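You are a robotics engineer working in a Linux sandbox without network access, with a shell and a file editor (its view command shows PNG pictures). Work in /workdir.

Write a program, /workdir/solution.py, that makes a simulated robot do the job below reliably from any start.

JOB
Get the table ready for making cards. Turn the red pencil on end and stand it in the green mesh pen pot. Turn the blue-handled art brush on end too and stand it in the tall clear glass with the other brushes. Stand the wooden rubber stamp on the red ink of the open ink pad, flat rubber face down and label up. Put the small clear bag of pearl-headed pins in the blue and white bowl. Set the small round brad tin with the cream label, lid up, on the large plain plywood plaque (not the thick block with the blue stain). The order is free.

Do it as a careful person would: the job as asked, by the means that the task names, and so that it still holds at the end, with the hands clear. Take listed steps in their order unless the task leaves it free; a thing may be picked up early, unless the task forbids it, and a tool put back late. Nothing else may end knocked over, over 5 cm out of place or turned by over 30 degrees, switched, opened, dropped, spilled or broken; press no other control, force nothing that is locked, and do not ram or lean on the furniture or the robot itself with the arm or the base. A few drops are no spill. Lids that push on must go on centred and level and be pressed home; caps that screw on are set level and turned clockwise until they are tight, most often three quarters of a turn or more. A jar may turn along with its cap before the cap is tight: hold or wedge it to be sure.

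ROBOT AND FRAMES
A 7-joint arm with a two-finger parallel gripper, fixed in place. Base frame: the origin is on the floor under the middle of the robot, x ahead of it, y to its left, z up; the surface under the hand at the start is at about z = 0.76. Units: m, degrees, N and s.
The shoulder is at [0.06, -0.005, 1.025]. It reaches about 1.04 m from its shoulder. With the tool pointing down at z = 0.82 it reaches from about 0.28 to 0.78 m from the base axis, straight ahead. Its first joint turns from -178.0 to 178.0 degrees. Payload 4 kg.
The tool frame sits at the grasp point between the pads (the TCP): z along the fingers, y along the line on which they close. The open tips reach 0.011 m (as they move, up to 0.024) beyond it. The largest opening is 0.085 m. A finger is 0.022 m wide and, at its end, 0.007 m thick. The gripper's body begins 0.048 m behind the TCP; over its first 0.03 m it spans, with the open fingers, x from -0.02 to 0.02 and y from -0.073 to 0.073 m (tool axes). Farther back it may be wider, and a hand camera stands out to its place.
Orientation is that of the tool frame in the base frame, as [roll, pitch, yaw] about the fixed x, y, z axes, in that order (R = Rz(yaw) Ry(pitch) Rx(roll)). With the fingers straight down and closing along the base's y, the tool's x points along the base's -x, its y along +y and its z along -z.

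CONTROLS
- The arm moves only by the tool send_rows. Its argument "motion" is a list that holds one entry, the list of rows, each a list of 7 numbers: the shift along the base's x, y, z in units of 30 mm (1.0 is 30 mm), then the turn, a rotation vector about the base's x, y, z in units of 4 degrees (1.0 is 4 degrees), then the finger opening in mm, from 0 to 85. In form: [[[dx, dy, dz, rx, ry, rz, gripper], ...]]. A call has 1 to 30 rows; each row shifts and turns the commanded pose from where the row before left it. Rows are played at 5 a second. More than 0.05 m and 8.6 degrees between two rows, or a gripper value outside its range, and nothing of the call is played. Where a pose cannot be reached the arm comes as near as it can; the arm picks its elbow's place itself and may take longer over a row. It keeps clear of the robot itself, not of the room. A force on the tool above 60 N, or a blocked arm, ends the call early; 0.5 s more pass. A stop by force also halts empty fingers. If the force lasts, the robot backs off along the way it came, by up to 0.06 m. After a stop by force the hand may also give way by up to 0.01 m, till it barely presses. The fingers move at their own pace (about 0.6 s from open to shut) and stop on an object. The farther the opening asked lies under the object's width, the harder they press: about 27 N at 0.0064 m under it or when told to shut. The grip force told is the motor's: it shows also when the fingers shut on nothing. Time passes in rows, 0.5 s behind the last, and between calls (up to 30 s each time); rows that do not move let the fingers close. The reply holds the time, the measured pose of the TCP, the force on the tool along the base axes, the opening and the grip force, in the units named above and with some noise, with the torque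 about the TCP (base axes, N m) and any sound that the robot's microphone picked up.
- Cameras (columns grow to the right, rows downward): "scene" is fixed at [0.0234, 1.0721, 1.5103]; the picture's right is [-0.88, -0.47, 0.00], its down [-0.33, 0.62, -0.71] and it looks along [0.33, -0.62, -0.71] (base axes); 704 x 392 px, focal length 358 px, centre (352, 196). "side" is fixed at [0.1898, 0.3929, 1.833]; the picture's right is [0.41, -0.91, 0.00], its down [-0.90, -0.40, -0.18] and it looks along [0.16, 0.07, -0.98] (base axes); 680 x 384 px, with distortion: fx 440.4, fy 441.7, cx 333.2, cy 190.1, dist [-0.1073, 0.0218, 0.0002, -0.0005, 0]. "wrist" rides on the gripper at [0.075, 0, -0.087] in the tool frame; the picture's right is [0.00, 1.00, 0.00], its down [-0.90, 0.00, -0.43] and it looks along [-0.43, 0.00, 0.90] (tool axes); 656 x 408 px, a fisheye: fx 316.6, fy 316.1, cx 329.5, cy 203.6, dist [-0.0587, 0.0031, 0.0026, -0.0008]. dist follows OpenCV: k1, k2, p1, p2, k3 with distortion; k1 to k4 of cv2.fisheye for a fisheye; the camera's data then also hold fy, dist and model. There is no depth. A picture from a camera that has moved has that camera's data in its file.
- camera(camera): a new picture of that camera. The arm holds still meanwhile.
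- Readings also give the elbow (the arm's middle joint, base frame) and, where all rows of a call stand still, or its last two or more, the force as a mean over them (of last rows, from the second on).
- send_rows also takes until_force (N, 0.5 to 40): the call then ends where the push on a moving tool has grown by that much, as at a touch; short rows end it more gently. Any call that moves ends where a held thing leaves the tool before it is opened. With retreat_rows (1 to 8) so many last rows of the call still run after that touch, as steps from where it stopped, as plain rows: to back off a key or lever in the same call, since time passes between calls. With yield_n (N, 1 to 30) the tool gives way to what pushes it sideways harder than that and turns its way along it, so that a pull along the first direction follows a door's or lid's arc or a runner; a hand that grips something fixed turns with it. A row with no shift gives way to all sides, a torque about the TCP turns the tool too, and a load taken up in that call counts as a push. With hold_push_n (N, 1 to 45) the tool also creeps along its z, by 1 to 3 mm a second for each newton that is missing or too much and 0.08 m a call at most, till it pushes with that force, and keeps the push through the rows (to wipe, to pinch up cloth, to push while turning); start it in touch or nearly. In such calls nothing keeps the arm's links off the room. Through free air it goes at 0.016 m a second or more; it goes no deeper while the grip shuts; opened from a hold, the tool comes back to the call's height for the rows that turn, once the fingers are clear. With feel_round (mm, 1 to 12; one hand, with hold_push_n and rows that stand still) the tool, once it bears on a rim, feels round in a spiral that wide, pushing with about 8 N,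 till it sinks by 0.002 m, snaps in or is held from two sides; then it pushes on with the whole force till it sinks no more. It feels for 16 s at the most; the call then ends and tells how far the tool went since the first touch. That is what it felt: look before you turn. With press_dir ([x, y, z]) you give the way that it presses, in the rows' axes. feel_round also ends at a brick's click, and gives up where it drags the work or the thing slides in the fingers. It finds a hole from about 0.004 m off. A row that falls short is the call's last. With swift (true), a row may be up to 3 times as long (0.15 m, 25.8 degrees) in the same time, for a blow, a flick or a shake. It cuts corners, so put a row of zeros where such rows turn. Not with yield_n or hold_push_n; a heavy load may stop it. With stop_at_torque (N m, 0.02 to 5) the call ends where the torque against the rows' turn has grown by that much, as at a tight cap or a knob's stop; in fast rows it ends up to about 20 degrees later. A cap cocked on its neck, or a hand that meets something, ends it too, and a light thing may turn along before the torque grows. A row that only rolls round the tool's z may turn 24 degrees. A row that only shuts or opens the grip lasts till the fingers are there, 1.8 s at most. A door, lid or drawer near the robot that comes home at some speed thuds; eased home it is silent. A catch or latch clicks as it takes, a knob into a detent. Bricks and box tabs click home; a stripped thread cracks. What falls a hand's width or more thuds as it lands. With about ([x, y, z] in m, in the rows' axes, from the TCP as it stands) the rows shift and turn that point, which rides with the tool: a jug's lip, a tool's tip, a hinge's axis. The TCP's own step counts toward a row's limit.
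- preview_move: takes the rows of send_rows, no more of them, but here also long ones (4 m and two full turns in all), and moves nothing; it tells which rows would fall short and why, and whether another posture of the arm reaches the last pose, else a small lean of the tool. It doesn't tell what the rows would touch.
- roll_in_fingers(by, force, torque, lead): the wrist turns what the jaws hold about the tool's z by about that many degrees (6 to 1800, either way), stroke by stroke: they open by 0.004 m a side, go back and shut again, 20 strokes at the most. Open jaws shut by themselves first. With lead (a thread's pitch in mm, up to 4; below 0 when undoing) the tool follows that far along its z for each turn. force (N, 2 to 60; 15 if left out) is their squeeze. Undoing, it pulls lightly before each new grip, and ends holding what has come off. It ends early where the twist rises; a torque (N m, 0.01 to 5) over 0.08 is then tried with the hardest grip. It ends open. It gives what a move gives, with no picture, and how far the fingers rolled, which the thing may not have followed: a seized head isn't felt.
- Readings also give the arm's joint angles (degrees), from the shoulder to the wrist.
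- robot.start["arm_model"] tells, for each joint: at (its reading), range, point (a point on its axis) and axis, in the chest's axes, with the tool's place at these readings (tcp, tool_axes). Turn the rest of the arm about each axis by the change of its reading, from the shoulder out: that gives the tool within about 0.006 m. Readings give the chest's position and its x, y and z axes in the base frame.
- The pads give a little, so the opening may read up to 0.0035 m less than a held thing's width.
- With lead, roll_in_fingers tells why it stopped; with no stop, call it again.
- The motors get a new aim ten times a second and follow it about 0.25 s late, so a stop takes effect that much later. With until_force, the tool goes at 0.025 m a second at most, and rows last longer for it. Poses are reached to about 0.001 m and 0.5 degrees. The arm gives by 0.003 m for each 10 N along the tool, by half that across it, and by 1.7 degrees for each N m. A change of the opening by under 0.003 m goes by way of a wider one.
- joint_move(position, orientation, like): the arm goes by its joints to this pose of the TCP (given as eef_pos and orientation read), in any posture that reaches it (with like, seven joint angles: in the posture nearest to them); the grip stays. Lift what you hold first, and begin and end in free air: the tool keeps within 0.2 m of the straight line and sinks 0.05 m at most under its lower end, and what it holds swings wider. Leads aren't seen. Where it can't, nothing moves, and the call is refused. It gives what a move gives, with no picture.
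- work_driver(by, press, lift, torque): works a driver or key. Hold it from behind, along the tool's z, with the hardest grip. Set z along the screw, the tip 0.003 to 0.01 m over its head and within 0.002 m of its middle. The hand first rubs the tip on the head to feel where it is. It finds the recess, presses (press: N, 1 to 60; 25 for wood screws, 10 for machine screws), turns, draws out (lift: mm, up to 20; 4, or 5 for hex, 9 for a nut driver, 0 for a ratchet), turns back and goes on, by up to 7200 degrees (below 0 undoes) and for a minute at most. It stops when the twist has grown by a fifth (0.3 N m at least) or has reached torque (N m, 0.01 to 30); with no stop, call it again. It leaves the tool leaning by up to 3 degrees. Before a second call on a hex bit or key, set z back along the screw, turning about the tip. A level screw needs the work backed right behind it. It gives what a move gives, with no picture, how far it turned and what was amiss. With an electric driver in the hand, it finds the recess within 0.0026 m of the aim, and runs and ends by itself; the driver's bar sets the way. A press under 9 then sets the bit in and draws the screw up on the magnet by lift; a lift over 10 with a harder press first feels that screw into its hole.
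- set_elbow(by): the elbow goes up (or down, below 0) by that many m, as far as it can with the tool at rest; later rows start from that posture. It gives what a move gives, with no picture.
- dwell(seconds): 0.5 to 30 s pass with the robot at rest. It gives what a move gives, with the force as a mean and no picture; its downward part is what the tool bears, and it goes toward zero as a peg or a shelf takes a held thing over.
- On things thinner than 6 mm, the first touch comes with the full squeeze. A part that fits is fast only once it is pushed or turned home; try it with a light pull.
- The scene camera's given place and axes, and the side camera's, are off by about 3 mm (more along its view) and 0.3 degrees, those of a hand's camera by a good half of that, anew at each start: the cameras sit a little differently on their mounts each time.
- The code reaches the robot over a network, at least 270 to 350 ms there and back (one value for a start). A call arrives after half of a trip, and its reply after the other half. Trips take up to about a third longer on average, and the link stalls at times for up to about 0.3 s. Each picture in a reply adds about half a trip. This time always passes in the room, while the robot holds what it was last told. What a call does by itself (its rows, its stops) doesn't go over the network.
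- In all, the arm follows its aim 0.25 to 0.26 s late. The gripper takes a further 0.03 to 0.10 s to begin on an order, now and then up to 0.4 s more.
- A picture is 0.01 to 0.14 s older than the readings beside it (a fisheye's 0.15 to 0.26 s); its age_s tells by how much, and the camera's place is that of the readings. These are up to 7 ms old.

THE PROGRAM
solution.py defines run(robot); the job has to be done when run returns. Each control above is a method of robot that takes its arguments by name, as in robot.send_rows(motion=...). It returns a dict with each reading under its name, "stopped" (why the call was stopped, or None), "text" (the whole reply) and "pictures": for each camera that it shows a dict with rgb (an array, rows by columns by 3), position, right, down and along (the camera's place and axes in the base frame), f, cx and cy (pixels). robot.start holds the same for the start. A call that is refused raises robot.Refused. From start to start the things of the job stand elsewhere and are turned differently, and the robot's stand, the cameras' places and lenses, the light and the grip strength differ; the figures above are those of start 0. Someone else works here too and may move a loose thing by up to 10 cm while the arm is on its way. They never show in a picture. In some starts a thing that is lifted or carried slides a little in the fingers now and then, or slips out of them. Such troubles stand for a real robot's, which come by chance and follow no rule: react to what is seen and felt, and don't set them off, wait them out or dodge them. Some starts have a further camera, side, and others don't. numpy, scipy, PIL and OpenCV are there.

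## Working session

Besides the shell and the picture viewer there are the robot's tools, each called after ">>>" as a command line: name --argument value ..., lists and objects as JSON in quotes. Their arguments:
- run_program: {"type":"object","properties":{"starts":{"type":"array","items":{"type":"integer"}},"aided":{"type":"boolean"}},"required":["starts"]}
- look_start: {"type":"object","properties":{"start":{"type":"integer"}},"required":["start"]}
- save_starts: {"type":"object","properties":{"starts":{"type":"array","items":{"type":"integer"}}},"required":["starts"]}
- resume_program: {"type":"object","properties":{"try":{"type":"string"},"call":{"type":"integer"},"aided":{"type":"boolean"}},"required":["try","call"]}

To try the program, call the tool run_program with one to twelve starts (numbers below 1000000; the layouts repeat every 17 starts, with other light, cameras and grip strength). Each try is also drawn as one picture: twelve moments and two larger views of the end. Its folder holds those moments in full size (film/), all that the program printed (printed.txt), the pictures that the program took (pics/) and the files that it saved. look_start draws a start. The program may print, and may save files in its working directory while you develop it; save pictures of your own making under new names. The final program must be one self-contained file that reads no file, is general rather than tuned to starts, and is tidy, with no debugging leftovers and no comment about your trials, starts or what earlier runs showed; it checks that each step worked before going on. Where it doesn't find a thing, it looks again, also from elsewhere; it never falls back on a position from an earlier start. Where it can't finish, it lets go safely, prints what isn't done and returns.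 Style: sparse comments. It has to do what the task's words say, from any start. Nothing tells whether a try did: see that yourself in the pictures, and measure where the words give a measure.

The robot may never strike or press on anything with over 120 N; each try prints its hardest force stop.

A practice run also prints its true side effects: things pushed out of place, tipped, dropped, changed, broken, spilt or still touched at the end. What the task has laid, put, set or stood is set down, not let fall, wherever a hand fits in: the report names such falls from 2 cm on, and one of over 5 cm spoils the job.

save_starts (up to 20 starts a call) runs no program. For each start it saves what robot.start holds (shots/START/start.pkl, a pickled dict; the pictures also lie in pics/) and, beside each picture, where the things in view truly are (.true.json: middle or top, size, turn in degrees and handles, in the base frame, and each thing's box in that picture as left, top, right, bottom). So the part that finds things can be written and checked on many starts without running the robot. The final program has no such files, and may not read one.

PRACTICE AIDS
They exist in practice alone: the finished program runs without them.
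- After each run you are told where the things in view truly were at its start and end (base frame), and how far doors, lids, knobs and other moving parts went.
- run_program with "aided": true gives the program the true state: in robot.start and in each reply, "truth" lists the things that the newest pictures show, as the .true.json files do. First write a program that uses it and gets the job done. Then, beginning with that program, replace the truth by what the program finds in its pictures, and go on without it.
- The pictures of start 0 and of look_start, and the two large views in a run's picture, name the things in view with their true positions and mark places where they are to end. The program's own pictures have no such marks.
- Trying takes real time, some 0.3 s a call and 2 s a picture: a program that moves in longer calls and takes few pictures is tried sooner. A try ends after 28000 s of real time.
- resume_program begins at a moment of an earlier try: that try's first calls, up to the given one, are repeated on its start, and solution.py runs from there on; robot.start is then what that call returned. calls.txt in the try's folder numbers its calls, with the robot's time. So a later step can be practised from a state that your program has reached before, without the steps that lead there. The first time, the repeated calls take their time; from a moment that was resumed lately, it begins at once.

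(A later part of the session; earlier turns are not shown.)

```bash
cd /workdir; cat src/c_eyes.py
```

```text
# ---------------------------------------------------------------- what the things look like

def frame(x, y, z, step=0.008):
    corners = np.array([[x, y, z], [-x, y, z], [-x, -y, z], [x, -y, z], [x, y, z]])
    return np.vstack([line(a, b, step)[:-1] for a, b in zip(corners[:-1], corners[1:])])


def strip(start, end, ys=(0,), step=0.008):
    return np.vstack([line([start, y, 0.004], [end, y, 0.004], step) for y in ys])


def rings(radii, z, count=32):
    return np.vstack([ring(radius, z, count) for radius in radii])


def beads(form, *which):
    return np.vstack([tumbled(PEARLS[i], form) + ring(0.003, 0, 5) for i in which])


def bag_cues(form):
    reds, gold, greys, blues = (beads(form, *which) for which in ((1, 2), (0,), (3, 4, 5), (6, 7, 8)))
    return [("spot", rings((0.012, 0.024), 0.008, 7), 0.12, 0.2), ("red", reds, 0.1, 0.3), ("wood", gold, 0.3, 0.65),
            ("spot", greys, 0.25, 0.5), ("spot", blues, 0.25, 0.45), ("red", greys, 0.2, 0.08), ("wood", greys, 0.3, 0.1),
            ("spot", ring(0.05, 0.004), 0.35, 0.18)]


def bag_edges(form):
    return [("spot", beads(form, *range(9)), ring(0.046, 0.004)), ("red", beads(form, 1, 2), beads(form, 0)),
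            ("wood", beads(form, 0), beads(form, 1, 3))]


PEARLS = np.array([[0.1, -9.2, 5.3], [-13, -8.1, 5.2], [-25.1, 14.8, 12.9], [11.6, -12.3, 5.3], [23.1, -16.9, 4.9],
                   [27.6, -4.1, 5.4], [-23, 24.8, 29.6], [-7.2, 25.1, 31.4], [-16.1, 24.2, 14.2]]) / 1000

# The turns to try, and the cues (map, points, poor mean, good mean). The first cue holds at any turn
# and only narrows the search.
TURNS = {"stamp": range(0, 180, 10), "stamp on its side": range(0, 360, 10), "stamp on its back": range(0, 180, 10),
         "pad": range(0, 360, 8), "plaque": range(0, 180, 8), "brush": range(0, 360, 2), "pencil": range(0, 360, 3),
         **dict.fromkeys(BAG_LIES, range(0, 360, 8))}
CROSSING = np.vstack([ring(0.002, 0.004, 4), ring(0.014, 0.004, 20)])
FLANK = sheet(0.056, 0.016, 0.032) - [0, 0.002, 0]
RUBBER = line([-0.027, 0.012, 0.03], [0.027, 0.012, 0.03], 0.003)
CUES = {
    "stamp": [("wood", ring(0.011, 0.028, 8), 0.3, 0.5), ("spot", sheet(0.036, 0.008, 0.028, 0.004), 0.2, 0.45),
              ("wood", frame(0.028, 0.013, 0.028), 0.5, 0.75), ("wood", frame(0.044, 0.029, 0.028), 0.55, 0.3),
              ("spot", frame(0.0235, 0.0105, 0.028, 0.004), 0.5, 0.3)],
    "stamp on its side": [("wood", ring(0.007, 0.032, 8), 0.3, 0.5), ("wood", FLANK, 0.6, 0.85), ("red", RUBBER, 0.15, 0.45),
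                          ("wood", frame(0.044, 0.027, 0.032), 0.55, 0.3), ("line", FLANK, 0.15, 0.06)],
    "stamp on its back": [("red", ring(0.01, 0.028, 8), 0.3, 0.5), ("red", sheet(0.05, 0.02, 0.028, 0.01), 0.5, 0.8),
                          ("red", frame(0.036, 0.021, 0.028), 0.3, 0.1), ("wood", frame(0.0305, 0.0155, 0.0235), 0.15, 0.4)],
    "pad": [("red", ring(0.026, 0.014, 12), 0.1, 0.2), ("red", frame(0.045, 0.026, 0.014, 0.02), 0.45, 0.7),
            ("dark", sheet(0.08, 0.04, 0.005, 0.04) + [0, 0.072, 0], 0.05, 0.3),
            ("red", frame(0.06, 0.041, 0.014), 0.4, 0.15), ("dark", frame(0.052, 0.033, 0.014), 0.25, 0.5)],
    "plaque": [("wood", rings((0.038, 0.052), 0.009, 8), 0.15, 0.25), ("wood", frame(0.055, 0.035, 0.009, 0.02), 0.45, 0.7),
               ("wood", frame(0.067, 0.047, 0.009), 0.3, 0.1), ("line", frame(0.052, 0.033, 0.009), 0.16, 0.08)],
    "tin": [("label", ring(0.019, 0.022, 8), 0.15, 0.3), ("label", rings((0.012, 0.02, 0.026), 0.022, 12), 0.25, 0.55),
            ("wood", ring(0.02, 0.022, 16), 0.4, 0.1), ("line", ring(0.02, 0.022), 0.07, 0.03),
            ("print", rings((0.003, 0.008, 0.013), 0.022, 12), 0.04, 0.11), ("red", rings((0.003, 0.01), 0.022, 8), 0.25, 0.1),
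            ("spot", ring(0.0315, 0.022), 0.04, 0.14)],
    **{form: bag_cues(form) for form in BAG_LIES},
    "bowl": [("rim", ring(0.064, 0.06, 16), 0.1, 0.2), ("rim", ring(0.064, 0.06, 64), 0.14, 0.28),
             ("rim", rings((0.04, 0.05, 0.057), 0.06), 0.1, 0.04), ("dark", ring(0.055, 0.06), 0.6, 0.3)],
    "pot": [("green", ring(0.039, 0.098, 12), 0.2, 0.3), ("green", ring(0.039, 0.098, 48), 0.22, 0.42),
            ("green", ring(0.047, 0.098), 0.55, 0.35), ("green", rings((0.015, 0.03), 0.006, 12), 0.3, 0.6)],
    "glass": [("line", ring(0.0313, 0.15, 16), 0.15, 0.3), ("line", ring(0.0313, 0.15, 64), 0.25, 0.48),
              ("line", rings((0.026, 0.037), 0.15), 0.36, 0.22), ("green", ring(0.0313, 0.15), 0.25, 0.1),
              ("red", np.vstack([rings((0.008, 0.016, 0.022), z, 16) for z in (0.08, 0.11, 0.14)]), -0.06, 0.06)],
    "brush": [("blue", CROSSING, 0.06, 0.12), ("blue", strip(-0.03, 0.048, (-0.002, 0.002), 0.015), 0.3, 0.55),
              ("blue", strip(-0.104, -0.035, (-0.0015, 0, 0.0015), 0.015), 0.05, 0.25),
              ("blue", strip(-0.1, 0.05, (-0.011, 0.011)), 0.3, 0.12), ("blue", strip(0.06, 0.11), 0.4, 0.15),
              ("wood", strip(0.088, 0.102, step=0.003), 0.05, 0.35)],
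    "pencil": [("red", CROSSING, 0.06, 0.12), ("red", strip(-0.058, 0.068, (-0.002, 0.002), 0.02), 0.3, 0.5),
               ("red", strip(0.005, 0.068, (-0.003, 0, 0.003), 0.015), 0.08, 0.25),
               ("red", strip(-0.058, -0.005, (-0.003, 0, 0.003), 0.015), 0.08, 0.25),
               ("red", strip(-0.06, 0.07, (-0.01, 0.01)), 0.3, 0.12), ("red", strip(0.082, 0.1, step=0.003), 0.2, 0.06),
               ("red", strip(-0.073, -0.067, step=0.002), 0.4, 0.15), ("red", strip(-0.084, -0.079, step=0.002), 0.03, 0.2),
               ("red", strip(-0.11, -0.094, step=0.003), 0.3, 0.1)]}

# Edges (map, points on the thing, points just off it) give the exact place.
EDGES = {
    "stamp": [("wood", frame(0.03, 0.015, 0.028, 0.003), frame(0.0325, 0.0175, 0.028, 0.003)),
              ("spot", frame(0.0185, 0.0045, 0.028, 0.001), frame(0.0225, 0.008, 0.028, 0.001))],
    "stamp on its side": [("wood", frame(0.03, 0.0108, 0.032, 0.003) - [0, 0.0022, 0],
                           frame(0.0325, 0.0133, 0.032, 0.003) - [0, 0.0022, 0]), ("red", RUBBER, RUBBER - [0, 0.005, 0])],
    "stamp on its back": [("red", frame(0.0278, 0.0128, 0.028, 0.003), frame(0.0305, 0.0155, 0.028, 0.003)),
                          ("wood", frame(0.0305, 0.0155, 0.0235, 0.003), frame(0.034, 0.019, 0.0235, 0.003))],
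    "pad": [("red", frame(0.05, 0.031, 0.014, 0.004), frame(0.0535, 0.0345, 0.014, 0.004)),
            ("dark", frame(0.0515, 0.0325, 0.014, 0.004), frame(0.0555, 0.0365, 0.014, 0.004))],
    "plaque": [("wood", frame(0.0588, 0.0388, 0.009, 0.004), frame(0.0615, 0.0415, 0.009, 0.004))],
    "tin": [("light", ring(0.0267, 0.022, 64), ring(0.0295, 0.022, 64)), ("cream", ring(0.0267, 0.022, 64), ring(0.0295, 0.022, 64))],
    **{form: bag_edges(form) for form in BAG_LIES},
    "bowl": [("blue line", ring(0.064, 0.06, 96), ring(0.061, 0.06, 96))],
    "pot": [("green", ring(0.039, 0.096, 64), ring(0.0425, 0.096, 64)),
            ("line", ring(0.039, 0.096, 64), rings((0.035, 0.043), 0.096))],
    "glass": [("line", ring(0.0313, 0.15, 96), rings((0.0283, 0.0343), 0.15, 48))],
    "brush": [("blue", strip(-0.105, 0.05, (-0.002, 0, 0.002), 0.004), strip(-0.105, 0.05, (-0.006, -0.004, 0.004, 0.006))),
              ("blue", strip(0.047, 0.052, step=0.001), strip(0.054, 0.059, step=0.001)),
              ("wood", strip(0.085, 0.09, step=0.001), strip(0.078, 0.083, step=0.001))],
    "pencil": [("red", strip(-0.06, 0.07, (-0.003, 0, 0.003), 0.004), strip(-0.06, 0.07, (-0.007, -0.005, 0.005, 0.007))),
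               ("red", strip(-0.061, -0.056, step=0.001), strip(-0.069, -0.064, step=0.001)),
               ("red", strip(0.066, 0.071, step=0.001), strip(0.074, 0.079, step=0.001))]}
SHARP = {"stamp": 0.7, "stamp on its side": 1.1, "stamp on its back": 1.0, "pad": 0.6, "plaque": 0.3, "tin": 0.35,
         "bowl": 0.22, "pot": 0.55, "glass": 0.3, "brush": 1.2, "pencil": 1.6, **dict.fromkeys(BAG_LIES, 1.7)}

# A rod's paint: its colour, the maps for its thin end and for its body, and where it begins and ends.
PAINT = {"brush": ("blue", "rim", "deep blue", -0.108, 0.053), "pencil": ("red", "red", "red", -0.062, 0.072)}
SEAT = {"pad": (0.05, 0.033), "plaque": (0.058, 0.038), "bowl": (0.035, 0.035)}
FOUND = 0.3


def frames_of(spots):
    """The frames of things that lie level at the spots [x, y, z, yaw]."""
    return spots[:, :3], spin(spots[:, 3])


def grid(low, high, step):
    x, y = np.meshgrid(np.arange(low[0], high[0], step), np.arange(low[1], high[1], step))
    return np.column_stack([x.ravel(), y.ravel(), np.full(x.size, TABLE), np.zeros(x.size)])


def cue_value(views, cue, frames, unseen=0.5):
    kind, points, poor, good = cue
    mean, share = read(views, kind, points, frames)
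    trust = ramp(share, 0.05, 0.3)
    return trust * (0.02 + 0.98 * ramp(mean, poor, good)) + (1 - trust) * unseen


def sharpness(views, edges, frames):
    total = 0.0
    for kind, on, off in edges:
        (inside, share), (outside, other) = read(views, kind, on, frames), read(views, kind, off, frames)
        total = total + (inside - outside) * ramp(np.minimum(share, other), 0.05, 0.15)
    return total


def fitted(views, form, start, expected=False):
    """The thing at the spot near `start` where its edges lie best on the pictures; less is asked where it is expected."""
    spot, turn = start, np.degrees(1 / np.linalg.norm(SHAPE[form][:, :2], axis=1).max())
    moves = np.array(list(product((0, -1, 1), (0, -1, 1), (0,), (0, -turn, turn) if form in TURNS else (0,))))
    for step in (0.003, 0.0015, 0.0007, 0.0003):
        for _ in range(3):
            spots = spot + step * moves
            sharp = sharpness(views, EDGES[form], frames_of(spots))
            spot = spots[np.argmax(sharp)]
            if np.argmax(sharp) == 0:
                break
    frames = frames_of(spot[None])
    values = np.sort([cue_value(views, cue, frames)[0] for cue in CUES[form][1:]])
    if expected and np.linalg.norm((spot - start)[:2]) < 0.006 and form.split()[0] in PLACE:
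        values = values[1:]
    score = np.prod(values) * ramp(sharp.max() / SHARP[form], 0.5, 1)
    seen = read(views, *EDGES[form][0][:2], frames)[1][0]
    return Thing(form, spot[:3], spot[3], score, seen, sharp.max())


def merit(match):
    return np.sqrt(match.score * match.seen) * match.sharp / SHARP[match.form]


def search(views, form, spots, hint=None):
    """The best match for a thing that lies about one of the spots, or None; less is asked of it at the hint."""
    first, *others = CUES[form]
    turns = np.array(TURNS.get(form, [0]))
    spots = np.repeat(spots[cue_value(views, first, frames_of(spots), unseen=0.0) > 0.1], len(turns), axis=0)
    spots[:, 3], values = np.resize(turns, len(spots)), np.ones(len(spots))
    for cue in others:
        if len(spots):
            values = values * cue_value(views, cue, frames_of(spots))
            spots, values = spots[values > 0.025], values[values > 0.025]
    matches = []
    if hint is not None:
        match = fitted(views, form, hint.spot(), expected=True)
        matches.append(replace(match, score=min(1, (3 if match.apart(hint) < 0.01 else 1) * match.score)))
    if len(spots):
        values = np.sqrt(values) * sharpness(views, EDGES[form], frames_of(spots))
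    while len(spots) and len(matches) < 5:
        start = spots[np.argmax(values)]
        matches.append(fitted(views, form, start))
        apart = (np.linalg.norm(spots[:, :2] - start[:2], axis=1) > 0.012) | (np.abs(wrap(spots[:, 3] - start[3])) > 30)
        spots, values = spots[apart], values[apart]
    return max((match for match in matches if match.score > FOUND), key=merit, default=None)


def brushes_in(views, glass):
    """Points along the brushes that stand in the glass, from its foot, found by their heads of bristles."""
    spots = grid(glass.at - 0.06, glass.at + 0.06, 0.0015)
    head = line([0, 0, 0.214], [0, 0, 0.226], 0.003)
    reads = [read([view], "wood", head, frames_of(spots)) for view in views]
    values = np.min([np.where(share > 0.5, mean, 0.6) for mean, share in reads], axis=0)
    values = values * (np.sum([share > 0.5 for _, share in reads], axis=0) > 1)
    places, brushes = spots[:, :3] - glass.at, []
    while values.max() > 0.35:
        top = places[np.argmax(values)]
        group = (np.linalg.norm(places - top, axis=1) < 0.008) & (values > 0)
        top = np.average(places[group], axis=0, weights=values[group])
        crossing = top * min(0.85, 0.027 / np.linalg.norm(top)) + 0.15 * UP
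        slope = (top + 0.22 * UP - crossing) / 0.07
        brushes.append(line(crossing - 0.137 * slope, crossing + 0.09 * slope))
        values[group] = 0
    print('     heads', [b[-5].round(3).tolist() for b in brushes])  # dev
    return np.vstack(brushes + [np.zeros((0, 3))])


def standing_rod(view, name, holder):
    """How clearly a rod of the right colour stands in the holder, and points along it from the holder's foot."""
    inner, mouth = (0.02, 0.028) if holder.name == "glass" else (0.034, 0.036)
    feet, crossings = ([p for p in grid((-r, -r), (r + 0.001, r + 0.001), step)[:, :3] - TABLE * UP if np.linalg.norm(p) <= r]
                       for r, step in ((inner, 0.006), (mouth, 0.003)))
    feet, crossings = np.swapaxes(list(product(feet, crossings)), 0, 1)
    feet = feet + FLOOR[holder.name] * UP
    along = unit(crossings + HEIGHT[holder.name] * UP - feet)
    across = unit(np.cross(along, [1, 0, 0]))
    frames = holder.at + feet, np.stack([along, across, np.cross(along, across)], -1)
    start, end = (0.09, 0.16) if name == "brush" else (0.06, 0.145)
    core = line([start, 0, 0], [end, 0, 0], 0.008)
    flanks = np.vstack([core[::2] + offset for offset in np.roll(ring(0.01, 0, 6), 1, axis=1)])
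    values = sharpness([view], [(PAINT[name][0], core, flanks)], frames)
    best = np.argmax(values)
    return values[best], line(feet[best], feet[best] + LENGTH[name] * along[best])


def regripped(view, hold):
    """The hold on a rod as the picture shows it, if it has clearly slid along itself or swung between the pads."""
    _, thin, thick, start, end = PAINT[hold.name]
    paint = np.array([[start, 0, 0.005 if hold.name == "brush" else 0.008], [end, 0, 0.008]])
    thin, thick = (cv2.dilate(view.maps[kind], np.ones((1, 11))) for kind in (thin, thick))
    pixels = view.project(to_base(view.pose, hold.place(line(*paint))))
    full = np.percentile(cv2.remap(thick, pixels[None], None, cv2.INTER_LINEAR), 75)
    spread = view.of_hand(thin=thin, thick=ramp(thick, 0.55 * full, 0.8 * full + 0.01))
    steps = np.outer(np.arange(0.001, 0.012, 0.001), [1, 0, 0])
    edges = [("thin", paint[0] + steps, paint[0] - steps), ("thick", paint[1] - steps, paint[1] + steps),
             ("thick", line(*paint), np.vstack([paint[0] - 3 * steps, paint[1] + steps]))]
    body, along = hold.place(SHAPE[hold.name]), hold.matrix[:, 0]
    pivot = body[np.argmin(np.linalg.norm(body - 0.015 * UP, axis=1))]
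    slides, swings = np.array(list(product(np.linspace(-0.04, 0.04, 81), np.linspace(-30, 30, 121)))).T
    turns = Rotation.from_euler("y", swings, degrees=True).as_matrix()
    places = pivot + np.einsum("nij,nj->ni", turns, hold.at - pivot + slides[:, None] * along)
    frames = to_base(view.pose, places), axes(view.pose) @ turns @ hold.matrix
    values = sharpness([spread], edges, frames) - 8 * np.abs(slides) - 0.01 * np.abs(swings)
    best = np.argmax(values)
    print('    ', hold.name, 'slide', slides[best].round(4), swings[best], values[best].round(2), values[len(values) // 2].round(2))  # dev
    clear = values[best] > 1.5 and (abs(slides[best]) > 0.006 or abs(swings[best]) > 4.5)
    return replace(hold, at=places[best], matrix=turns[best] @ hold.matrix) if clear else hold


def finger_outline(grown):
    """Points of the tool frame along those edges of the open fingers that the camera sees against the table."""
    inner, side, tip = 0.0422 - grown, 0.0096 + grown, 0.0099 + grown
    edges = np.vstack([line([-side, inner, -0.02], [-side, inner, 0.004], 0.003),
                       line([-0.007, inner, tip], [0.008, inner, tip], 0.002),
                       line([side, 0.044, tip], [side, 0.049, tip], 0.0007)])
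    return np.vstack([edges, edges * [1, -1, 1]])


def camera_error(views):
    """How far the camera sits off its stated place (tool frame), from where it sees the open fingers."""
    view = views[0].of_hand(light=np.mean([view.maps["light"] for view in views], axis=0))
    error, moves = np.zeros(3), np.array(list(product(range(-5, 6), repeat=3)))
    for step, band in ((0.0016, 0.0016), (0.0005, 0.0005), (0.00015, 0.0005)):
        errors = error + step * moves
        frames = to_base(view.pose, -errors), np.tile(axes(view.pose), (len(errors), 1, 1))
        contrast = sharpness([view], [("light", finger_outline(band), finger_outline(-band))], frames)
        error = errors[np.argmax(contrast)]
    print('     camera', (1000 * error).round(1), contrast.max().round(2))  # dev
    return error * (contrast.max() > 0.15)


class Eyes:
    """Takes pictures with the hand camera and keeps track of where the things are."""

    def __init__(self, robot, pilot):
        self.robot, self.pilot = robot, pilot
        self.things = {}
        self.dropped = set()
        self.error = np.zeros(3)
        self.unfit = None

    def look(self):
        reply = self.robot.camera(camera="wrist")
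        dev_log(self, reply)  # dev
        return View(reply["pictures"]["wrist"], self.pilot.pose, self.pilot.width, self.error)

    def calibrate(self, views):
        self.error = camera_error(views)
        for view in views:
            view.position += axes(view.pose) @ self.error

    def seated(self, name, spots):
        """Raises the spots on the pad, on the plaque and in the bowl to the height at which a thing rests there."""
        for seat, half in SEAT.items():
            if name in PLACE and seat in self.things:
                on = (np.abs(self.things[seat].local(spots[:, :3])[:, :2]) < half).all(1)
                spots[on, 2] = TABLE + FLOOR[seat]
        return spots

    def uncovered(self, name, views):
        """The views without what is hidden by a thing that has been set on this one."""
        for load, seat in PLACE.items():
            if seat == name and load in self.things and name in self.things and self.things[load].at[2] > TABLE + 0.004:
                views = [view.behind(self.things[load].points()) for view in views]
        return views

    def keep(self, found):
        known = self.things.get(found.name)
        if known:
            period = 180 if found.form in ("stamp", "stamp on its back", "plaque") else 360
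            found.yaw, found.contents = known.yaw + wrap(found.yaw - known.yaw, period), known.contents
        elif found.name == "glass":
            found.contents = CROWN
        self.things[found.name] = found

    def best_match(self, name, views, spots, known=None, anew=True):
        """The best match for a thing; one that has had a fall is also looked for in the other ways that it may lie."""
        views, spots = self.uncovered(name, views), self.seated(name, spots)
        forms = [known.form if known else name]
        if anew and name in self.dropped:
            forms = [form for form in SHAPE if form.startswith(name)]
        matches = [search(views, form, spots, known if known and known.form == form else None) for form in forms]
        return max(filter(None, matches), key=merit, default=None)

    def find(self, name, views):
        """Looks for a thing all over the table, and tells whether it was found."""
        spots = grid((0.1, -0.5), (1.0, 1.0), 0.003)
        found = self.best_match(name, views, spots[np.linalg.norm(spots[:, :2] - SHOULDER[:2], axis=1) < 0.98])
        print('     find', name, found and (found.form, found.spot().round(3).tolist(), round(float(found.score), 2), round(float(found.seen), 2), round(float(found.sharp), 2)))  # dev
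        if found:
            self.keep(found)
        return found is not None

    def locate(self, name, views, anew=False):
        """The thing as the views show it near its last known place; at a new place it has to be in full sight."""
        known, reach = self.things[name], 0.22 if anew and name in self.dropped else 0.13
        found = self.best_match(name, views, grid(known.at - reach, known.at + reach, 0.003), known, anew)
        if found and (np.linalg.norm((found.at - known.at)[:2]) < 0.012 or found.score > 0.5 and found.seen > 0.7):
            return found
        return None

    def refresh(self, name, views, anew=False):
        """Notes where the thing is now; returns how far that is from its last known place, or None if unseen."""
        known, found = self.things[name], self.locate(name, views, anew)
        print('     refresh', found.form if found else name, found and (found.spot().round(3).tolist(), round(float(found.score), 2), round(float(found.seen), 2), round(float(found.sharp), 2), round(1000 * float(np.linalg.norm(found.at - known.at)), 1)))  # dev
        if found is None:
            return None
        self.keep(found)
        return found.apart(known) if found.form == known.form else np.inf

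    def tall(self, but):
        return Obstacles(thing for name, thing in self.things.items() if name != but and HEIGHT[name] > 0.05)

    def hidden(self, name, view):
        thing = self.things[name]
        return (read([view], *EDGES[thing.form][0][:2], frames_of(thing.spot()[None]))[1][0] < 0.35
                or self.tall(name).gaps(line(thing.at + 0.03 * UP, view.position)).min() < 0)

    def watch(self, view, *but):
        """Notes the other things nearby that the view shows at a new place, and tells whether there were any."""
        moved = False
        for name, known in list(self.things.items()):
            if name not in but and np.linalg.norm(known.at - view.position) < 0.5:
                found = self.locate(name, [view])
                if found and np.linalg.norm(found.at - known.at) > 0.03:
                    print('     watch', name, known.at.round(3), found.at.round(3))  # dev
                    self.keep(found)
                    moved = True
        return moved

    def chart(self, views):
        """Notes where there is no bare table to lay a thing on, leaving aside the known things."""
        spots = grid((0.0, -0.6), (1.1, 1.1), 0.01)
        plain, share = read(views, "plain", sheet(0.008, 0.008, 0, 0.008), frames_of(spots))
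        known = cKDTree(np.vstack([thing.points()[:, :2] for thing in self.things.values()] + [SHOULDER[:2]]))
        self.unfit = cKDTree(spots[(plain * share < 0.55) & (known.query(spots[:, :2])[0] > 0.025), :2])

    def bare(self, thing):
        return self.unfit.query(thing.points()[:, :2])[0].min() > 0.015

    def shows_inside(self, name, view):
        """Whether the view shows a rod standing in its holder, or the bag lying in the bowl."""
        target = self.things[PLACE[name]]
        if name in LENGTH:
            clearness, body = standing_rod(view, name, target)
            print('     standing', name, round(float(clearness), 2), body[[0, -1]].round(3).tolist())  # dev
            if clearness > 0.15:
                self.things.pop(name, None)
                target.contents = np.vstack([target.contents, body])
            return clearness > 0.15
        filled = read([view], "spot", rings((0.006, 0.016, 0.026), 0.032), frames_of(target.spot()[None]))[0][0]
        print('     filled', round(float(filled), 2))  # dev
        return filled > 0.12

    def rests_on(self, name):
        """Whether the stamp is wholly on the ink, or the tin well on the plaque."""
        offsets = np.abs(self.things[PLACE[name]].local(self.things[name].place(SHAPE[name]))[:, :2]).max(0)
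        print('     offsets', name, offsets.round(4))  # dev
        return self.things[name].form == name and (offsets < ((0.05, 0.031) if name == "stamp" else (0.064, 0.048))).all()
```

```bash
cd /workdir; cat src/e_plan.py
```

```text
# ---------------------------------------------------------------- choosing grips and ways to set down

GRIP_STATION = {"brush": 0.069, "pencil": 0.054}
BAG_GRIP = {"bag": (0, 0.013, 0.01), "bag on its back": (0, -0.012, 0.022), "bag on its face": (0, -0.009, 0.006)}


@dataclass
class Option:
    """A chain of poses that leads from free air to a grip or a release."""
    poses: np.ndarray
    opening: float
    cost: float
    width: float = 0.0

    def __post_init__(self):
        self.poses[:, 3] = self.poses[0, 3] + wrap(self.poses[:, 3] - self.poses[0, 3])


def above(pose, back=0.045, up=0.045):
    return shifted(pose, up * UP - back * axes(pose)[:, 2])


def viewpoint(camera, head, tilt):
    return pose_with(CAMERA, np.array(camera, float), head, tilt)


def viewpoints(thing, tall):
    """The places to look at a thing from close by; those from which `tall` points hide it cost more."""
    height = {"glass": 0.45, "pot": 0.34}.get(thing.name, 0.29 if thing.name in LENGTH else 0.26)
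    options = []
    for back, turn, more in product((0.13, 0.19) if thing.name == "glass" else (-0.03, 0.02, 0.08, 0.14, 0.2),
                                    (0, -45, 45), (0, 0.07, 0.14)):
        head, middle = outward(thing.at) + turn, thing.at + HEIGHT[thing.name] * UP
        camera = thing.at - back * level(head) + (height + more) * UP
        tilt = 16 + np.degrees(np.arctan2(back, camera[2] - middle[2]))
        hidden = tall.gaps(line(middle, camera)).min() < 0.02
        options.append(Option(viewpoint(camera, head, tilt)[None], OPEN,
                              8 * abs(back - 0.02) + abs(turn) / 70 + 10 * more + 2 * hidden))
    return options


def grip_at(point, head, tilt, width, opening, cost):
    """A grip whose lowest finger corner comes to the height of `point`, with the pads astride it."""
    t = np.radians(tilt)
    if width < 0.02:
        local = np.array([-0.011 * min(1, tilt / 20), 0, tip_reach(width)])
        rise = 0.011 * np.sin(t) * (1 - min(1, tilt / 20))
    else:
        local = np.array([-0.004 * np.sin(t), 0, tip_reach(width) - 0.009])
        rise = 0.009 * np.cos(t) + (0.011 - 0.004 * np.sin(t)) * np.sin(t)
    pose = pose_with(local, point + rise * UP, head, tilt)
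    return Option(np.array([above(pose), above(pose, 0.015, 0.015), pose]), opening, cost, width)


def rolling_grips(thing):
    """Grips at a steep slant, with which the hand can roll a fallen stamp toward its y."""
    width, options = 0.062, []
    for turn, tilt in ((90, 52), (90, 58), (-90, -32), (-90, -38)):
        pose = pose_with((tip_reach(width) - 0.002) * UP, thing.at + middle_of(thing.form), thing.yaw + turn, tilt)
        options.append(Option(np.array([above(pose), above(pose, 0.015, 0.015), pose]), OPEN, 0, width))
    return options


def grips(thing, flat=False):
    """The ways to take a thing; `flat` ones only serve to lay it down elsewhere."""
    name, at, yaw = thing.name, thing.at, thing.yaw
    tilts = (0, 8, 15, 22, 30, 38, 46)
    if thing.form in ROLLED and not flat:
        return rolling_grips(thing)
    if name == "stamp":
        widths, low = np.ptp(SHAPE[thing.form], axis=0)[1::-1], 2 * middle_of(thing.form) - 0.021 * UP
        return [grip_at(at + low, yaw + 90 * k, tilt, widths[k % 2], min(OPEN, widths[k % 2] + 0.026),
                        (widths[k % 2] > 0.05) + abs(tilt - 15) / 40) for k in range(4) for tilt in tilts]
    if name == "tin":
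        return [grip_at(at + 0.005 * UP, outward(at) + turn, tilt, 0.071, OPEN, abs(turn) / 60 + abs(tilt - 15) / 40)
                for turn in range(-90, 91, 15) for tilt in tilts]
    if name == "bag":
        ends, slope = thing.place(np.array([BAG_GRIP[thing.form], (0, 0.008, 0.003)]))
        return [grip_at(ends, yaw + 90 * k, tilt, 0.06, OPEN, abs(tilt - 15) / 40) if k % 2 else
                grip_at(slope, yaw + 90 * k, tilt, 0.043, 0.078, 3 + abs(tilt - 15) / 40)
                for k in range(4) for tilt in tilts if k % 2 or thing.form == name]
    if flat:
        return [grip_at(thing.place(np.array([station, 0, 0.001])), yaw + turn, tilt, 0.008, 0.03,
                        20 * abs(station - 0.01) + tilt / 30)
                for station in (-0.035, -0.01, 0.01, 0.035) for turn in (0, 180) for tilt in (0, 20, 35)]
    ends, best = ((1,), 55) if name == "brush" else ((1, -1), 48)
    return [grip_at(thing.place(np.array([end * GRIP_STATION[name], 0, 0.001])), yaw + 90 + 90 * end, best + more,
                    0.008, 0.03, abs(more) / 10 + 0.2 * (end > 0)) for end in ends for more in (-6, -3, 0, 4)]


def upright(ahead, lean, top):
    """A rod's frame: on end with its end `top` up, leaning by the level vector `lean` (radians)."""
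    x = top * unit(UP + lean)
    y = unit(np.cross(x, level(ahead)))
    return np.column_stack([x, y, np.cross(x, y)])


def top_end(hold):
    return 1.0 if hold.matrix[0, 0] + hold.matrix[2, 0] < 0 else -1.0


def foot_of(hold):
    return np.array([-top_end(hold) * LENGTH[hold.name] / 2, 0, HEIGHT[hold.name] / 2])


def free_side(glass):
    """The level direction in which the mouth of the glass is farthest from the brushes in it."""
    standing = glass.contents[glass.contents[:, 2] > 0.13]
    if not len(standing):
        return -level(outward(glass.at))
    sides = level(np.arange(0, 360, 10.0))
    gaps = np.linalg.norm(0.018 * sides[:, None, :2] - standing[:, :2], axis=2)
    return sides[np.argmax(gaps.min(1) + 0.3 * gaps.mean(1))]


def standings(hold, holder):
    """The ways to stand a held rod in its holder, where it ends leaning lightly toward the rim.

    The hand turns about the rod on the way down, so that it can end beside what stands there already.
    """
    top, foot, options = top_end(hold), foot_of(hold), []
    glass = holder.name == "glass"
    free, height = free_side(holder), HEIGHT[holder.name]
    for turn in range(-120, 121, 8):
        first, last = outward(holder.at) + np.clip(turn, -48, 48), outward(holder.at) + turn
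        side, offset, lean = (free, 0.006, 0.09) if glass else (level(last), 0.021, 0.1)
        mouth, inside, down = (hold.pose_for(foot, holder.at + out * side + z * UP, upright(ahead, slope * side, top))
                               for out, z, ahead, slope in ((0.006, height + 0.028, first, 0), (0.006, 0.55 * height, last, 0),
                                                            (offset, FLOOR[holder.name], last, lean)))
        entries = [0.1 * UP, *(0.05 * level(first + np.array([180, 90, -90])))] if glass else [0.01 * UP]
        for entry in entries:
            porch = shifted(mouth, entry)
            gate = shifted(porch, -(0.06 if glass else 0.04) * level(first))
            options.append(Option(np.array([gate, porch, mouth, inside, down]), hold.width + 0.016,
                                  abs(turn) / 160 + 3 * entry[2]))
    return options


def settings(hold, spot, yaws, cost=0.0, tips=(0,)):
    """The ways to set a held thing down level at a spot, or tipped by a few degrees about the jaws' line."""
    options = []
    for yaw in yaws:
        for tip in tips:
            pose = hold.pose_for(np.zeros(3), spot, spin(yaw))
            pose = pose_with(hold.at, spot + abs(tip) * 0.0004 * UP, pose[3], pose[4] + tip, pose[5])
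            hover = shifted(above(pose, 0.02, 0.055), -0.03 * (hold.name != "bag") * level(pose[3]))
            options.append(Option(np.array([hover, above(pose, 0.003, 0.02), pose]), min(OPEN, hold.width + 0.016),
                                  cost + abs(tip) / 20 + abs(wrap(pose[3] - outward(spot))) / 120))
    return options


def placings(hold, target):
    if hold.name in LENGTH:
        return standings(hold, target)
    spot = target.at + FLOOR[target.name] * UP
    if hold.name == "stamp":
        return [option for skew in (0, -6, 6, -12, 12)
                for option in settings(hold, spot, target.yaw + skew + np.array([0, 180]), abs(skew) / 8)]
    ahead = outward(spot) - bearing(hold.matrix[0])
    return settings(hold, spot, ahead + np.arange(-75, 76, 15), tips=(0, -12, 12, 24) if hold.name == "bag" else (0,))
```

```bash
cd /workdir; cat src/f_job.py
```

```text
# ---------------------------------------------------------------- the job

# Two rounds of views over the whole table: the camera's x and y, its head and its tilt.
SURVEYS = [[viewpoint((x, y, 1.22), head, tilt) for x, y, head, tilt in views] for views in (
    ((0.33, 0.62, 90, 28), (0.38, 0.34, 90, 28), (0.4, 0.06, 90, 28), (0.42, -0.2, 70, 28), (0.62, 0.0, 20, 28),
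     (0.56, 0.36, 40, 28)),
    ((0.42, 0.66, 55, 35), (0.22, 0.56, 70, 20), (0.5, 0.46, 40, 38), (0.38, 0.24, 35, 14), (0.58, 0.18, 20, 38),
     (0.46, -0.08, 0, 18)))]


class Hand:
    """Gets the hand, with what it holds, about the table and has it look at things."""

    def __init__(self, robot):
        self.pilot = Pilot(robot)
        self.eyes = Eyes(robot, self.pilot)
        self.things = self.eyes.things
        self.hold = None
        self.far = 0.6
        self.missed = np.zeros((0, 6))
        self.surveys = cycle(SURVEYS)

    def obstacles(self, *but):
        return Obstacles(thing for name, thing in self.things.items() if name not in but)

    def room(self):
        hold = self.hold
        balls = np.vstack([hand_balls(hold.width), hold.balls()]) if hold else hand_balls(self.pilot.aim)
        return Room(balls, self.obstacles(hold and hold.name), self.far)

    def go_straight(self, goal, then):
        pilot = self.pilot
        routes = self.room().routes(pilot.pose, pilot.near(goal))
        if not routes:
            return False
        wholes = [route + [np.r_[p[:3], route[-1][3] + wrap(p[3] - route[-1][3]), p[4:]] for p in then] for route in routes]
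        asked = Counter()
        for i in np.argsort(pilot.arm.room_along(pilot.q, wholes) < 0, kind="stable"):
            way = round(routes[i][-1][3])
            asked[way] += 1
            if asked[way] <= 3 and pilot.reaches(wholes[i][1:]):
                pilot.follow(sampled(routes[i], *((0.03, 6.0) if self.hold else (0.045, 8.0))))
                return True
        return False

    def go_by_swing(self, goal, then):
        pilot = self.pilot
        for leave, legs in islice(self.room().swings(pilot.arm, pilot.pose, pilot.q, goal, then), 6):
            if pilot.reaches([pilot.near(leave)]):
                pilot.move(leave)
                print('     swing', len(legs))  # dev
                if pilot.jump(*legs[0]):
                    if not all(pilot.jump(*leg) for leg in legs[1:]):
                        raise FellShort("a change of posture was refused")
                    pilot.move(goal)
                    return True
                if np.linalg.norm(pilot.pose[:3] - leave[:3]) > 0.01:
                    break
        return False

    def reach(self, options):
        """Goes clear of all known things to the start of the best option that the arm gets to; returns that option."""
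        choices = []
        for option in options:
            if option.cost < options[0].cost + 3 and all(
                    np.abs(wrap(option.poses[0, 3:] - other.poses[0, 3:])).max() > 20 for other in choices):
                choices.append(option)
        for _ in range(3):
            with suppress(FellShort):
                for go, option in product((self.go_straight, self.go_by_swing), choices[:4]):
                    if go(option.poses[0], option.poses[1:]):
                        return option
        self.missed = np.vstack([self.missed] + [option.poses[0] for option in choices[:4]])
        raise NoWay("the arm finds no clear way")

    def rate(self, options, name, target=None, hold=None):
        """Keeps the options that are in reach and leave the hand room, the best first."""
        if not options:
            return []
        arm = self.pilot.arm
        _, postures, rooms = arm.postures(np.swapaxes([option.poses for option in options], 0, 1))
        others = self.obstacles(name, target)
        own = Obstacles([self.things[target]] if target in ("bowl", "glass", "pot") else [])
        kept = []
        for option, room, forearm in zip(options, rooms, arm.forearm(postures)):
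            if room < 3:
                continue
            balls, hover = hand_balls(option.opening), option.poses[:1]
            gap = min(clearance(option.poses, balls, others).min(), others.gaps(forearm).min() - 0.06)
            if hold:
                gap = min(gap, clearance(hover, hold.balls(), others)[0], lowest(hover, hold.balls())[0] - TABLE)
            if gap < 0.002:
                continue
            close = clearance(sampled(option.poses, 0.02), balls, own).min() if own.trees else 1.0
            if own.trees and name in LENGTH and hold:
                close = min(close, clearance(sampled(option.poses[:3], 0.01), hold.balls(), own).min() + 0.004)
            beyond = max(0, to_base(option.poses[-1], balls[:, :3])[:, 0].max() - self.far)
            cost = max(0, 15 - room) / 6 + 130 * max(0, 0.02 - gap) + 200 * max(0, 0.015 - close) + 10 * beyond
            cost += 3 * (np.abs(wrap(self.missed - hover)) < [0.01, 0.01, 0.01, 10, 10, 10]).all(1).sum()
            if close > -0.01:
                kept.append(replace(option, cost=option.cost + cost))
        return sorted(kept, key=lambda option: option.cost)

    def check_hold(self):
        """Notes where the held thing has slipped out of the fingers, if it has."""
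        hold = self.hold
        if hold and self.pilot.width < 0.0025:
            place, matrix = hold.frame(self.pilot.pose)
            self.things[hold.name] = Thing(hold.form, np.r_[place[:2], TABLE], bearing(matrix[:, 0]))
            self.eyes.dropped.add(hold.name)
            self.hold = None
            raise Trouble(f"the {hold.name} has slipped out of the fingers")

    def look(self):
        """A picture, and the same without what the held thing hides."""
        self.check_hold()
        view = self.eyes.look()
        return view, view.behind(self.hold.points(self.pilot.pose)) if self.hold else view

    def look_from(self, options):
        option = self.reach(options)
        if not self.hold and self.pilot.width < OPEN - 0.004:
            self.pilot.fingers(OPEN)
        return option, self.look()[1]

    def survey(self, names):
        """Looks over the whole table for the things, a second time from elsewhere for those not found."""
        for poses in islice(self.surveys, 2):
            views = []
            for pose in poses:
                options = [Option(shifted(pose, rise * UP)[None], OPEN, 10 * rise) for rise in (0, 0.06, 0.12)]
                with suppress(NoWay):
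                    views.append(self.look_from(self.rate(options, self.hold and self.hold.name, hold=self.hold)
                                                or options[:not self.hold])[1])
            first = views and self.eyes.unfit is None
            if first:
                self.eyes.calibrate(views)
            names = [name for name in names if not (views and self.eyes.find(name, views))]
            self.far = max([self.far] + [thing.at[0] for thing in self.things.values()])
            if first:
                self.eyes.chart(views)
            if not names:
                return
        raise Trouble(f"not found: {', '.join(names)}")

    def inspect(self, name, count=1):
        """Finds a thing from close by, trying other sides and then the whole table; returns `count` views of it."""
        held, lost = self.hold and self.hold.name, name not in self.things
        for _ in range(3):
            if lost:
                self.survey([name])
            options = self.rate(viewpoints(self.things[name], self.eyes.tall(name)), held, hold=self.hold)
            views, moved = [], None
            while options and len(views) < 3 and moved is None:
                chosen, view = self.look_from(options)
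                self.eyes.watch(view, name, held)
                views.append(view)
                options = [option for option in options
                           if np.linalg.norm(to_base(option.poses[0], CAMERA[None])[0, :2] - view.position[:2]) > 0.08]
                if len(views) >= count or not options:
                    moved = self.eyes.refresh(name, views[-count:], anew=True)
            lost = moved is None
            if not lost and np.linalg.norm(self.things[name].at - view.position) < 0.6 and moved < 0.04:
                return views[-count:]
        raise Trouble(f"the {name} cannot be made out")


class Job(Hand):
    """Takes each thing, brings it to its place and checks that it is there."""

    def __init__(self, robot):
        super().__init__(robot)
        self.trusting = False

    def ways_to_place(self, hold):
        target = self.things[PLACE[hold.name]]
        return self.rate(placings(hold, target), hold.name, target.name, hold)

    def best_grip(self, thing, onward):
        """The grip that serves best both for taking the thing and for placing it; `onward` keeps the placing costs."""
        best, seat = None, PLACE[thing.name] if thing.at[2] > TABLE + 0.004 else None
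        for grip in self.rate(grips(thing), thing.name, seat):
            if best and grip.cost > best.cost:
                break
            kind = (thing.form, round(grip.poses[-1, 4]), grip.width)
            if thing.form in ROLLED:
                onward[kind] = 0.0
            if kind not in onward:
                ways = self.ways_to_place(Hold.taking(thing, grip.poses[-1], grip.width))
                onward[kind] = ways[0].cost if ways else np.inf
            if grip.cost + onward[kind] < (best.cost if best else np.inf):
                best = replace(grip, cost=grip.cost + onward[kind])
        return best

    def confirm(self, name, view, slack):
        """Checks that the view shows the thing where it was thought to be, and the others too."""
        moved = self.eyes.refresh(name, [view])
        others = self.eyes.watch(view, name, self.hold and self.hold.name)
        if moved is None and not self.trusting and not self.eyes.hidden(name, view):
            raise Trouble(f"the {name} is not seen where it was")
        if others or (moved or 0) > slack:
            raise Trouble("things have been moved")

    def take(self, name, grip):
        pilot, planned = self.pilot, Hold.taking(self.things[name], grip.poses[-1], grip.width)
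        askew = self.things[name].yaw - grip.poses[-1, 3]
        pilot.aim = grip.opening
        self.reach([grip])
        self.confirm(name, self.look()[1], 0.02)
        pose = planned.pose_for(np.zeros(3), self.things[name].at, spin(self.things[name].yaw))
        try:
            pilot.move(above(pose, 0.035, 0.035))
            if pilot.feel(above(pose, 0.012, 0.012), 6.0):
                raise Trouble(f"the fingers met something over the {name}")
            self.confirm(name, self.look()[1], 0.012)
            if name in LENGTH:
                if (pilot.land(pose, 3.0) or 0) > 0.005:
                    raise Trouble(f"the fingers met something beside the {name}")
                pilot.move(shifted(pilot.pose, 0.0008 * UP))
            elif pilot.feel(pose, 6.0) and pilot.pose[2] > pose[2] + 0.005:
                raise Trouble(f"the fingers met something beside the {name}")
            self.confirm(name, self.look()[1], 0.012)
            pilot.fingers(0.0, 4)
            print('     width', name, pilot.width, pilot.force, 'tilt', pilot.pose[4].round(1))  # dev
            if abs(pilot.width - grip.width) > (0.02 if name == "bag" else 0.005):
                raise Trouble(f"the fingers missed the {name}")
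        except Trouble:
            pilot.fingers(grip.opening, 2)
            pilot.move(above(pilot.pose, 0.015, 0.03), above(pilot.pose), step=0.015)
            raise
        # The closing pads have turned the thing parallel to them and centred it.
        self.hold = Hold.taking(replace(self.things[name], yaw=pilot.pose[3] + askew), pilot.pose, grip.width)
        self.hold.at[1] = planned.at[1]
        pilot.move(shifted(pilot.pose, 0.012 * UP), step=0.006)
        pilot.move(shifted(pilot.pose, 0.04 * UP), step=0.015)
        self.check_hold()

    def aligned(self, way):
        """The way, corrected by a new look at the place and at how a rod sits in the fingers."""
        hold, (whole, rest) = self.hold, self.look()
        target = self.things[PLACE[hold.name]]
        if hold.name in LENGTH:
            foot = to_base(whole.pose, hold.place(foot_of(hold)[None]))[0]
            if Obstacles([target]).gaps(line(whole.position, foot)).min() > 0.01:
                self.hold = regripped(whole, hold)
                rest = whole.behind(self.hold.points(whole.pose))
        self.confirm(target.name, rest, 0.018)
        if np.linalg.norm(self.hold.points(way.poses[0]) - hold.points(way.poses[0]), axis=1).max() > 0.02:
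            raise Trouble(f"the {hold.name} has slid in the fingers")
        poses = [self.hold.pose_for(np.zeros(3), *hold.frame(pose)) for pose in way.poses]
        return replace(way, poses=shifted(poses, self.things[target.name].at - target.at))

    def release(self, opening):
        hold = self.hold
        place, matrix = hold.frame(self.pilot.pose)
        self.pilot.fingers(opening, 4)
        self.things[hold.name], self.hold = Thing(hold.form, place, bearing(matrix[:, 0])), None
        self.things[hold.name].at[2] = self.eyes.seated(hold.name, np.r_[place[:2], TABLE, 0][None])[0, 2]

    def set_down(self, way, on_target=False):
        pilot, name = self.pilot, self.hold.name
        if on_target:
            way = self.aligned(way)
            pilot.move(way.poses[0])
        try:
            early = pilot.feel(way.poses[1], 4.0)
            if on_target and not early:
                way = self.aligned(way)
                pilot.move(way.poses[1])
            height = pilot.land(way.poses[2], 3.0)
            print('     landed', name, height)  # dev
            if height is None or height > 0.02:
                raise Trouble(f"the {name} did not come to rest where it should")
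            if on_target:
                self.confirm(PLACE[name], self.look()[1], 0.012)
            self.check_hold()
        except Trouble:
            pilot.move(shifted(pilot.pose, (way.poses[0, 2] - pilot.pose[2]) * UP), step=0.015)
            raise
        self.release(way.opening)
        pilot.move(above(pilot.pose, 0.01, 0.02), above(pilot.pose, 0.04, 0.07), step=0.015)

    def stand(self, way):
        pilot, name = self.pilot, self.hold.name
        way = self.aligned(way)
        try:
            for stage in (1, 2):
                pilot.move(way.poses[stage], step=0.015)
                way = self.aligned(way)
            pilot.move(way.poses[2])
            if pilot.feel(way.poses[3], 2.5):
                raise Trouble(f"the {name} met something at the mouth of the {PLACE[name]}")
            way = self.aligned(way)
            height = pilot.land(way.poses[4], 2.5)
            print('     landed', name, height)  # dev
            if height is None or height > 0.02:
                raise Trouble(f"the {name} did not come to rest in the {PLACE[name]}")
            self.confirm(PLACE[name], self.look()[1], 0.012)
        except Trouble:
            pilot.move(shifted(pilot.pose, max(0, way.poses[2, 2] - pilot.pose[2]) * UP), way.poses[1], step=0.012)
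            raise
        holder = self.things[PLACE[name]]
        holder.contents = np.vstack([holder.contents, self.hold.points(pilot.pose) - holder.at])
        self.release(way.opening)
        del self.things[name]
        with suppress(FellShort):
            pilot.move(shifted(pilot.pose, 0.07 * UP), step=0.01)

    def study(self, target):
        """Looks at a thing's place from close by; for the glass, also at where the brushes stand in it."""
        views = self.inspect(target, 3 if target == "glass" else 1)
        if target == "glass":
            self.things[target].contents = brushes_in(views, self.things[target])

    def deliver(self, name):
        """Brings the held thing to its place, and finds that place anew if it is not as expected."""
        for tries in range(4):
            self.trusting = tries > 1
            way = self.reach(self.ways_to_place(self.hold))
            print('   way', way.poses[-1].round(3), round(way.cost, 2), np.degrees(self.pilot.q).round())  # dev
            try:
                return self.stand(way) if name in LENGTH else self.set_down(way, on_target=True)
            except Trouble as trouble:
                if not self.hold:
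                    raise
                print(f"{name}: {trouble}")
                self.pilot.fingers(0.0)
                self.check_hold()
                self.study(PLACE[name])
        raise Trouble(f"the {name} could not be put in its place")

    def free_spots(self, thing):
        """The thing at other spots and turns where the table is bare, with their costs, the nearest first."""
        others, spots = self.obstacles(thing.name), []
        for dx, dy, turn in product(np.linspace(-0.24, 0.24, 9), np.linspace(-0.24, 0.24, 9), range(-180, 180, 30)):
            moved = replace(thing, at=np.r_[thing.at[:2] + [dx, dy], TABLE], yaw=thing.yaw + turn)
            if moved.at[0] < self.far - 0.08 and self.eyes.bare(moved) and others.gaps(moved.points()).min() > 0.03:
                spots.append((4 * np.hypot(dx, dy) + abs(turn) / 200, moved))
        return sorted(spots, key=lambda spot: spot[0])

    def shift(self, name, limit, onward):
        """Lays a thing down on a free spot, if taking it from there costs less than `limit` in all."""
        thing, best = self.things[name], None
        firsts = self.rate(grips(thing, flat=True), name)[:5]
        for cost, moved in self.free_spots(thing)[:250 * bool(firsts)]:
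            if best and cost + firsts[0].cost + min(onward.values()) > limit - 0.3:
                break
            second = self.best_grip(moved, onward)
            for first in firsts:
                if second and cost + first.cost + second.cost < limit:
                    hold = Hold.taking(thing, first.poses[-1], first.width)
                    ways = self.rate(settings(hold, moved.at, [moved.yaw], cost + first.cost + second.cost), name, hold=hold)
                    if ways and ways[0].cost < limit:
                        best, limit = (first, moved), ways[0].cost
        if best:
            first, moved = best
            print('   shift', name, round(limit, 2), (moved.spot() - thing.spot()).round(3), round(first.cost, 2))  # dev
            self.take(name, first)
            self.set_down(self.reach(settings(self.hold, moved.at, [moved.yaw])))
        return best is not None

    def put_back(self):
        """Sets the held thing down where it was taken or on a bare spot; failing that, right below the hand."""
        thing = self.things[self.hold.name]
        spots = [(0.0, thing)] + self.free_spots(thing)[:60]
        with suppress(Trouble):
            ways = [way for cost, spot in spots for way in settings(self.hold, spot.at, [spot.yaw], cost)]
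            self.set_down(self.reach(self.rate(ways, thing.name, hold=self.hold)))
        if self.hold:
            with suppress(Trouble):
                self.pilot.feel(np.r_[self.pilot.pose[:2], TABLE, self.pilot.pose[3:]], 3.0)
            self.release(min(OPEN, self.hold.width + 0.016))
            self.pilot.move(above(self.pilot.pose))

    def recover(self):
        """Gets the hand empty after a step that went wrong."""
        with suppress(Trouble):
            if self.hold:
                self.pilot.fingers(0.0)
                self.check_hold()
                self.put_back()

    def bring(self, name):
        if name == "brush" or PLACE[name] not in self.things:
            self.study(PLACE[name])
        self.inspect(name)
        onward = {}
        grip = self.best_grip(self.things[name], onward)
        fair = 5.0 if name == "bag" else 3.5
        if (grip is None or grip.cost > fair) and self.shift(name, grip.cost - 0.5 if grip else np.inf, onward):
            self.inspect(name)
            grip = self.best_grip(self.things[name], onward)
        if grip is None:
            raise NoWay(f"there is no room to take the {name} and bring it to its place")
        print('   grip', name, grip.poses[-1].round(3), round(grip.cost, 2), self.pilot.time)  # dev
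        self.take(name, grip)
        if self.hold.form in ROLLED:
            self.hold = self.hold.rolled()
            self.things[name].form = self.hold.form
            self.put_back()
        else:
            self.deliver(name)
            self.eyes.dropped.discard(name)

    def in_place(self, name):
        thing, target = self.things.get(name), self.things.get(PLACE[name])
        if thing and target and np.linalg.norm(thing.at - target.at) > 0.1:
            return False
        if name in self.eyes.dropped and name not in LENGTH and not self.trusting:
            return False
        views = self.inspect(PLACE[name])
        if name in ("stamp", "tin"):
            if name not in self.things or self.eyes.refresh(name, views) is None:
                self.inspect(name)
            return self.eyes.rests_on(name)
        return (self.eyes.shows_inside(name, views[0])
                or any(self.eyes.shows_inside(name, view) for view in self.inspect(PLACE[name], 3)))

    def settle(self, name):
        """Works at a thing till it is seen in its place, and tells whether it is."""
        for tries in range(7):
            self.trusting = tries > 2
            if tries == 3:
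                with suppress(Trouble):
                    self.survey([name])
            try:
                if self.in_place(name):
                    return True
                if tries < 6:
                    self.bring(name)
            except Trouble as trouble:
                print(f"{name}: {trouble}")
                self.recover()
        return False


def run(robot):
    job = Job(robot)
    dev_start(job)  # dev
    with suppress(Trouble):
        job.survey(list(HEIGHT))
    for name in PLACE:
        job.settle(name)
    left = [name for name in reversed(PLACE) if not job.settle(name)]
    with suppress(Trouble):
        job.pilot.move(shifted(job.pilot.pose, 0.05 * UP))
    for name in left:
        print(f"Not done: the {name} is not in its place at the {PLACE[name]}.")
    if not left:
        print("All five things are in their places.")
```

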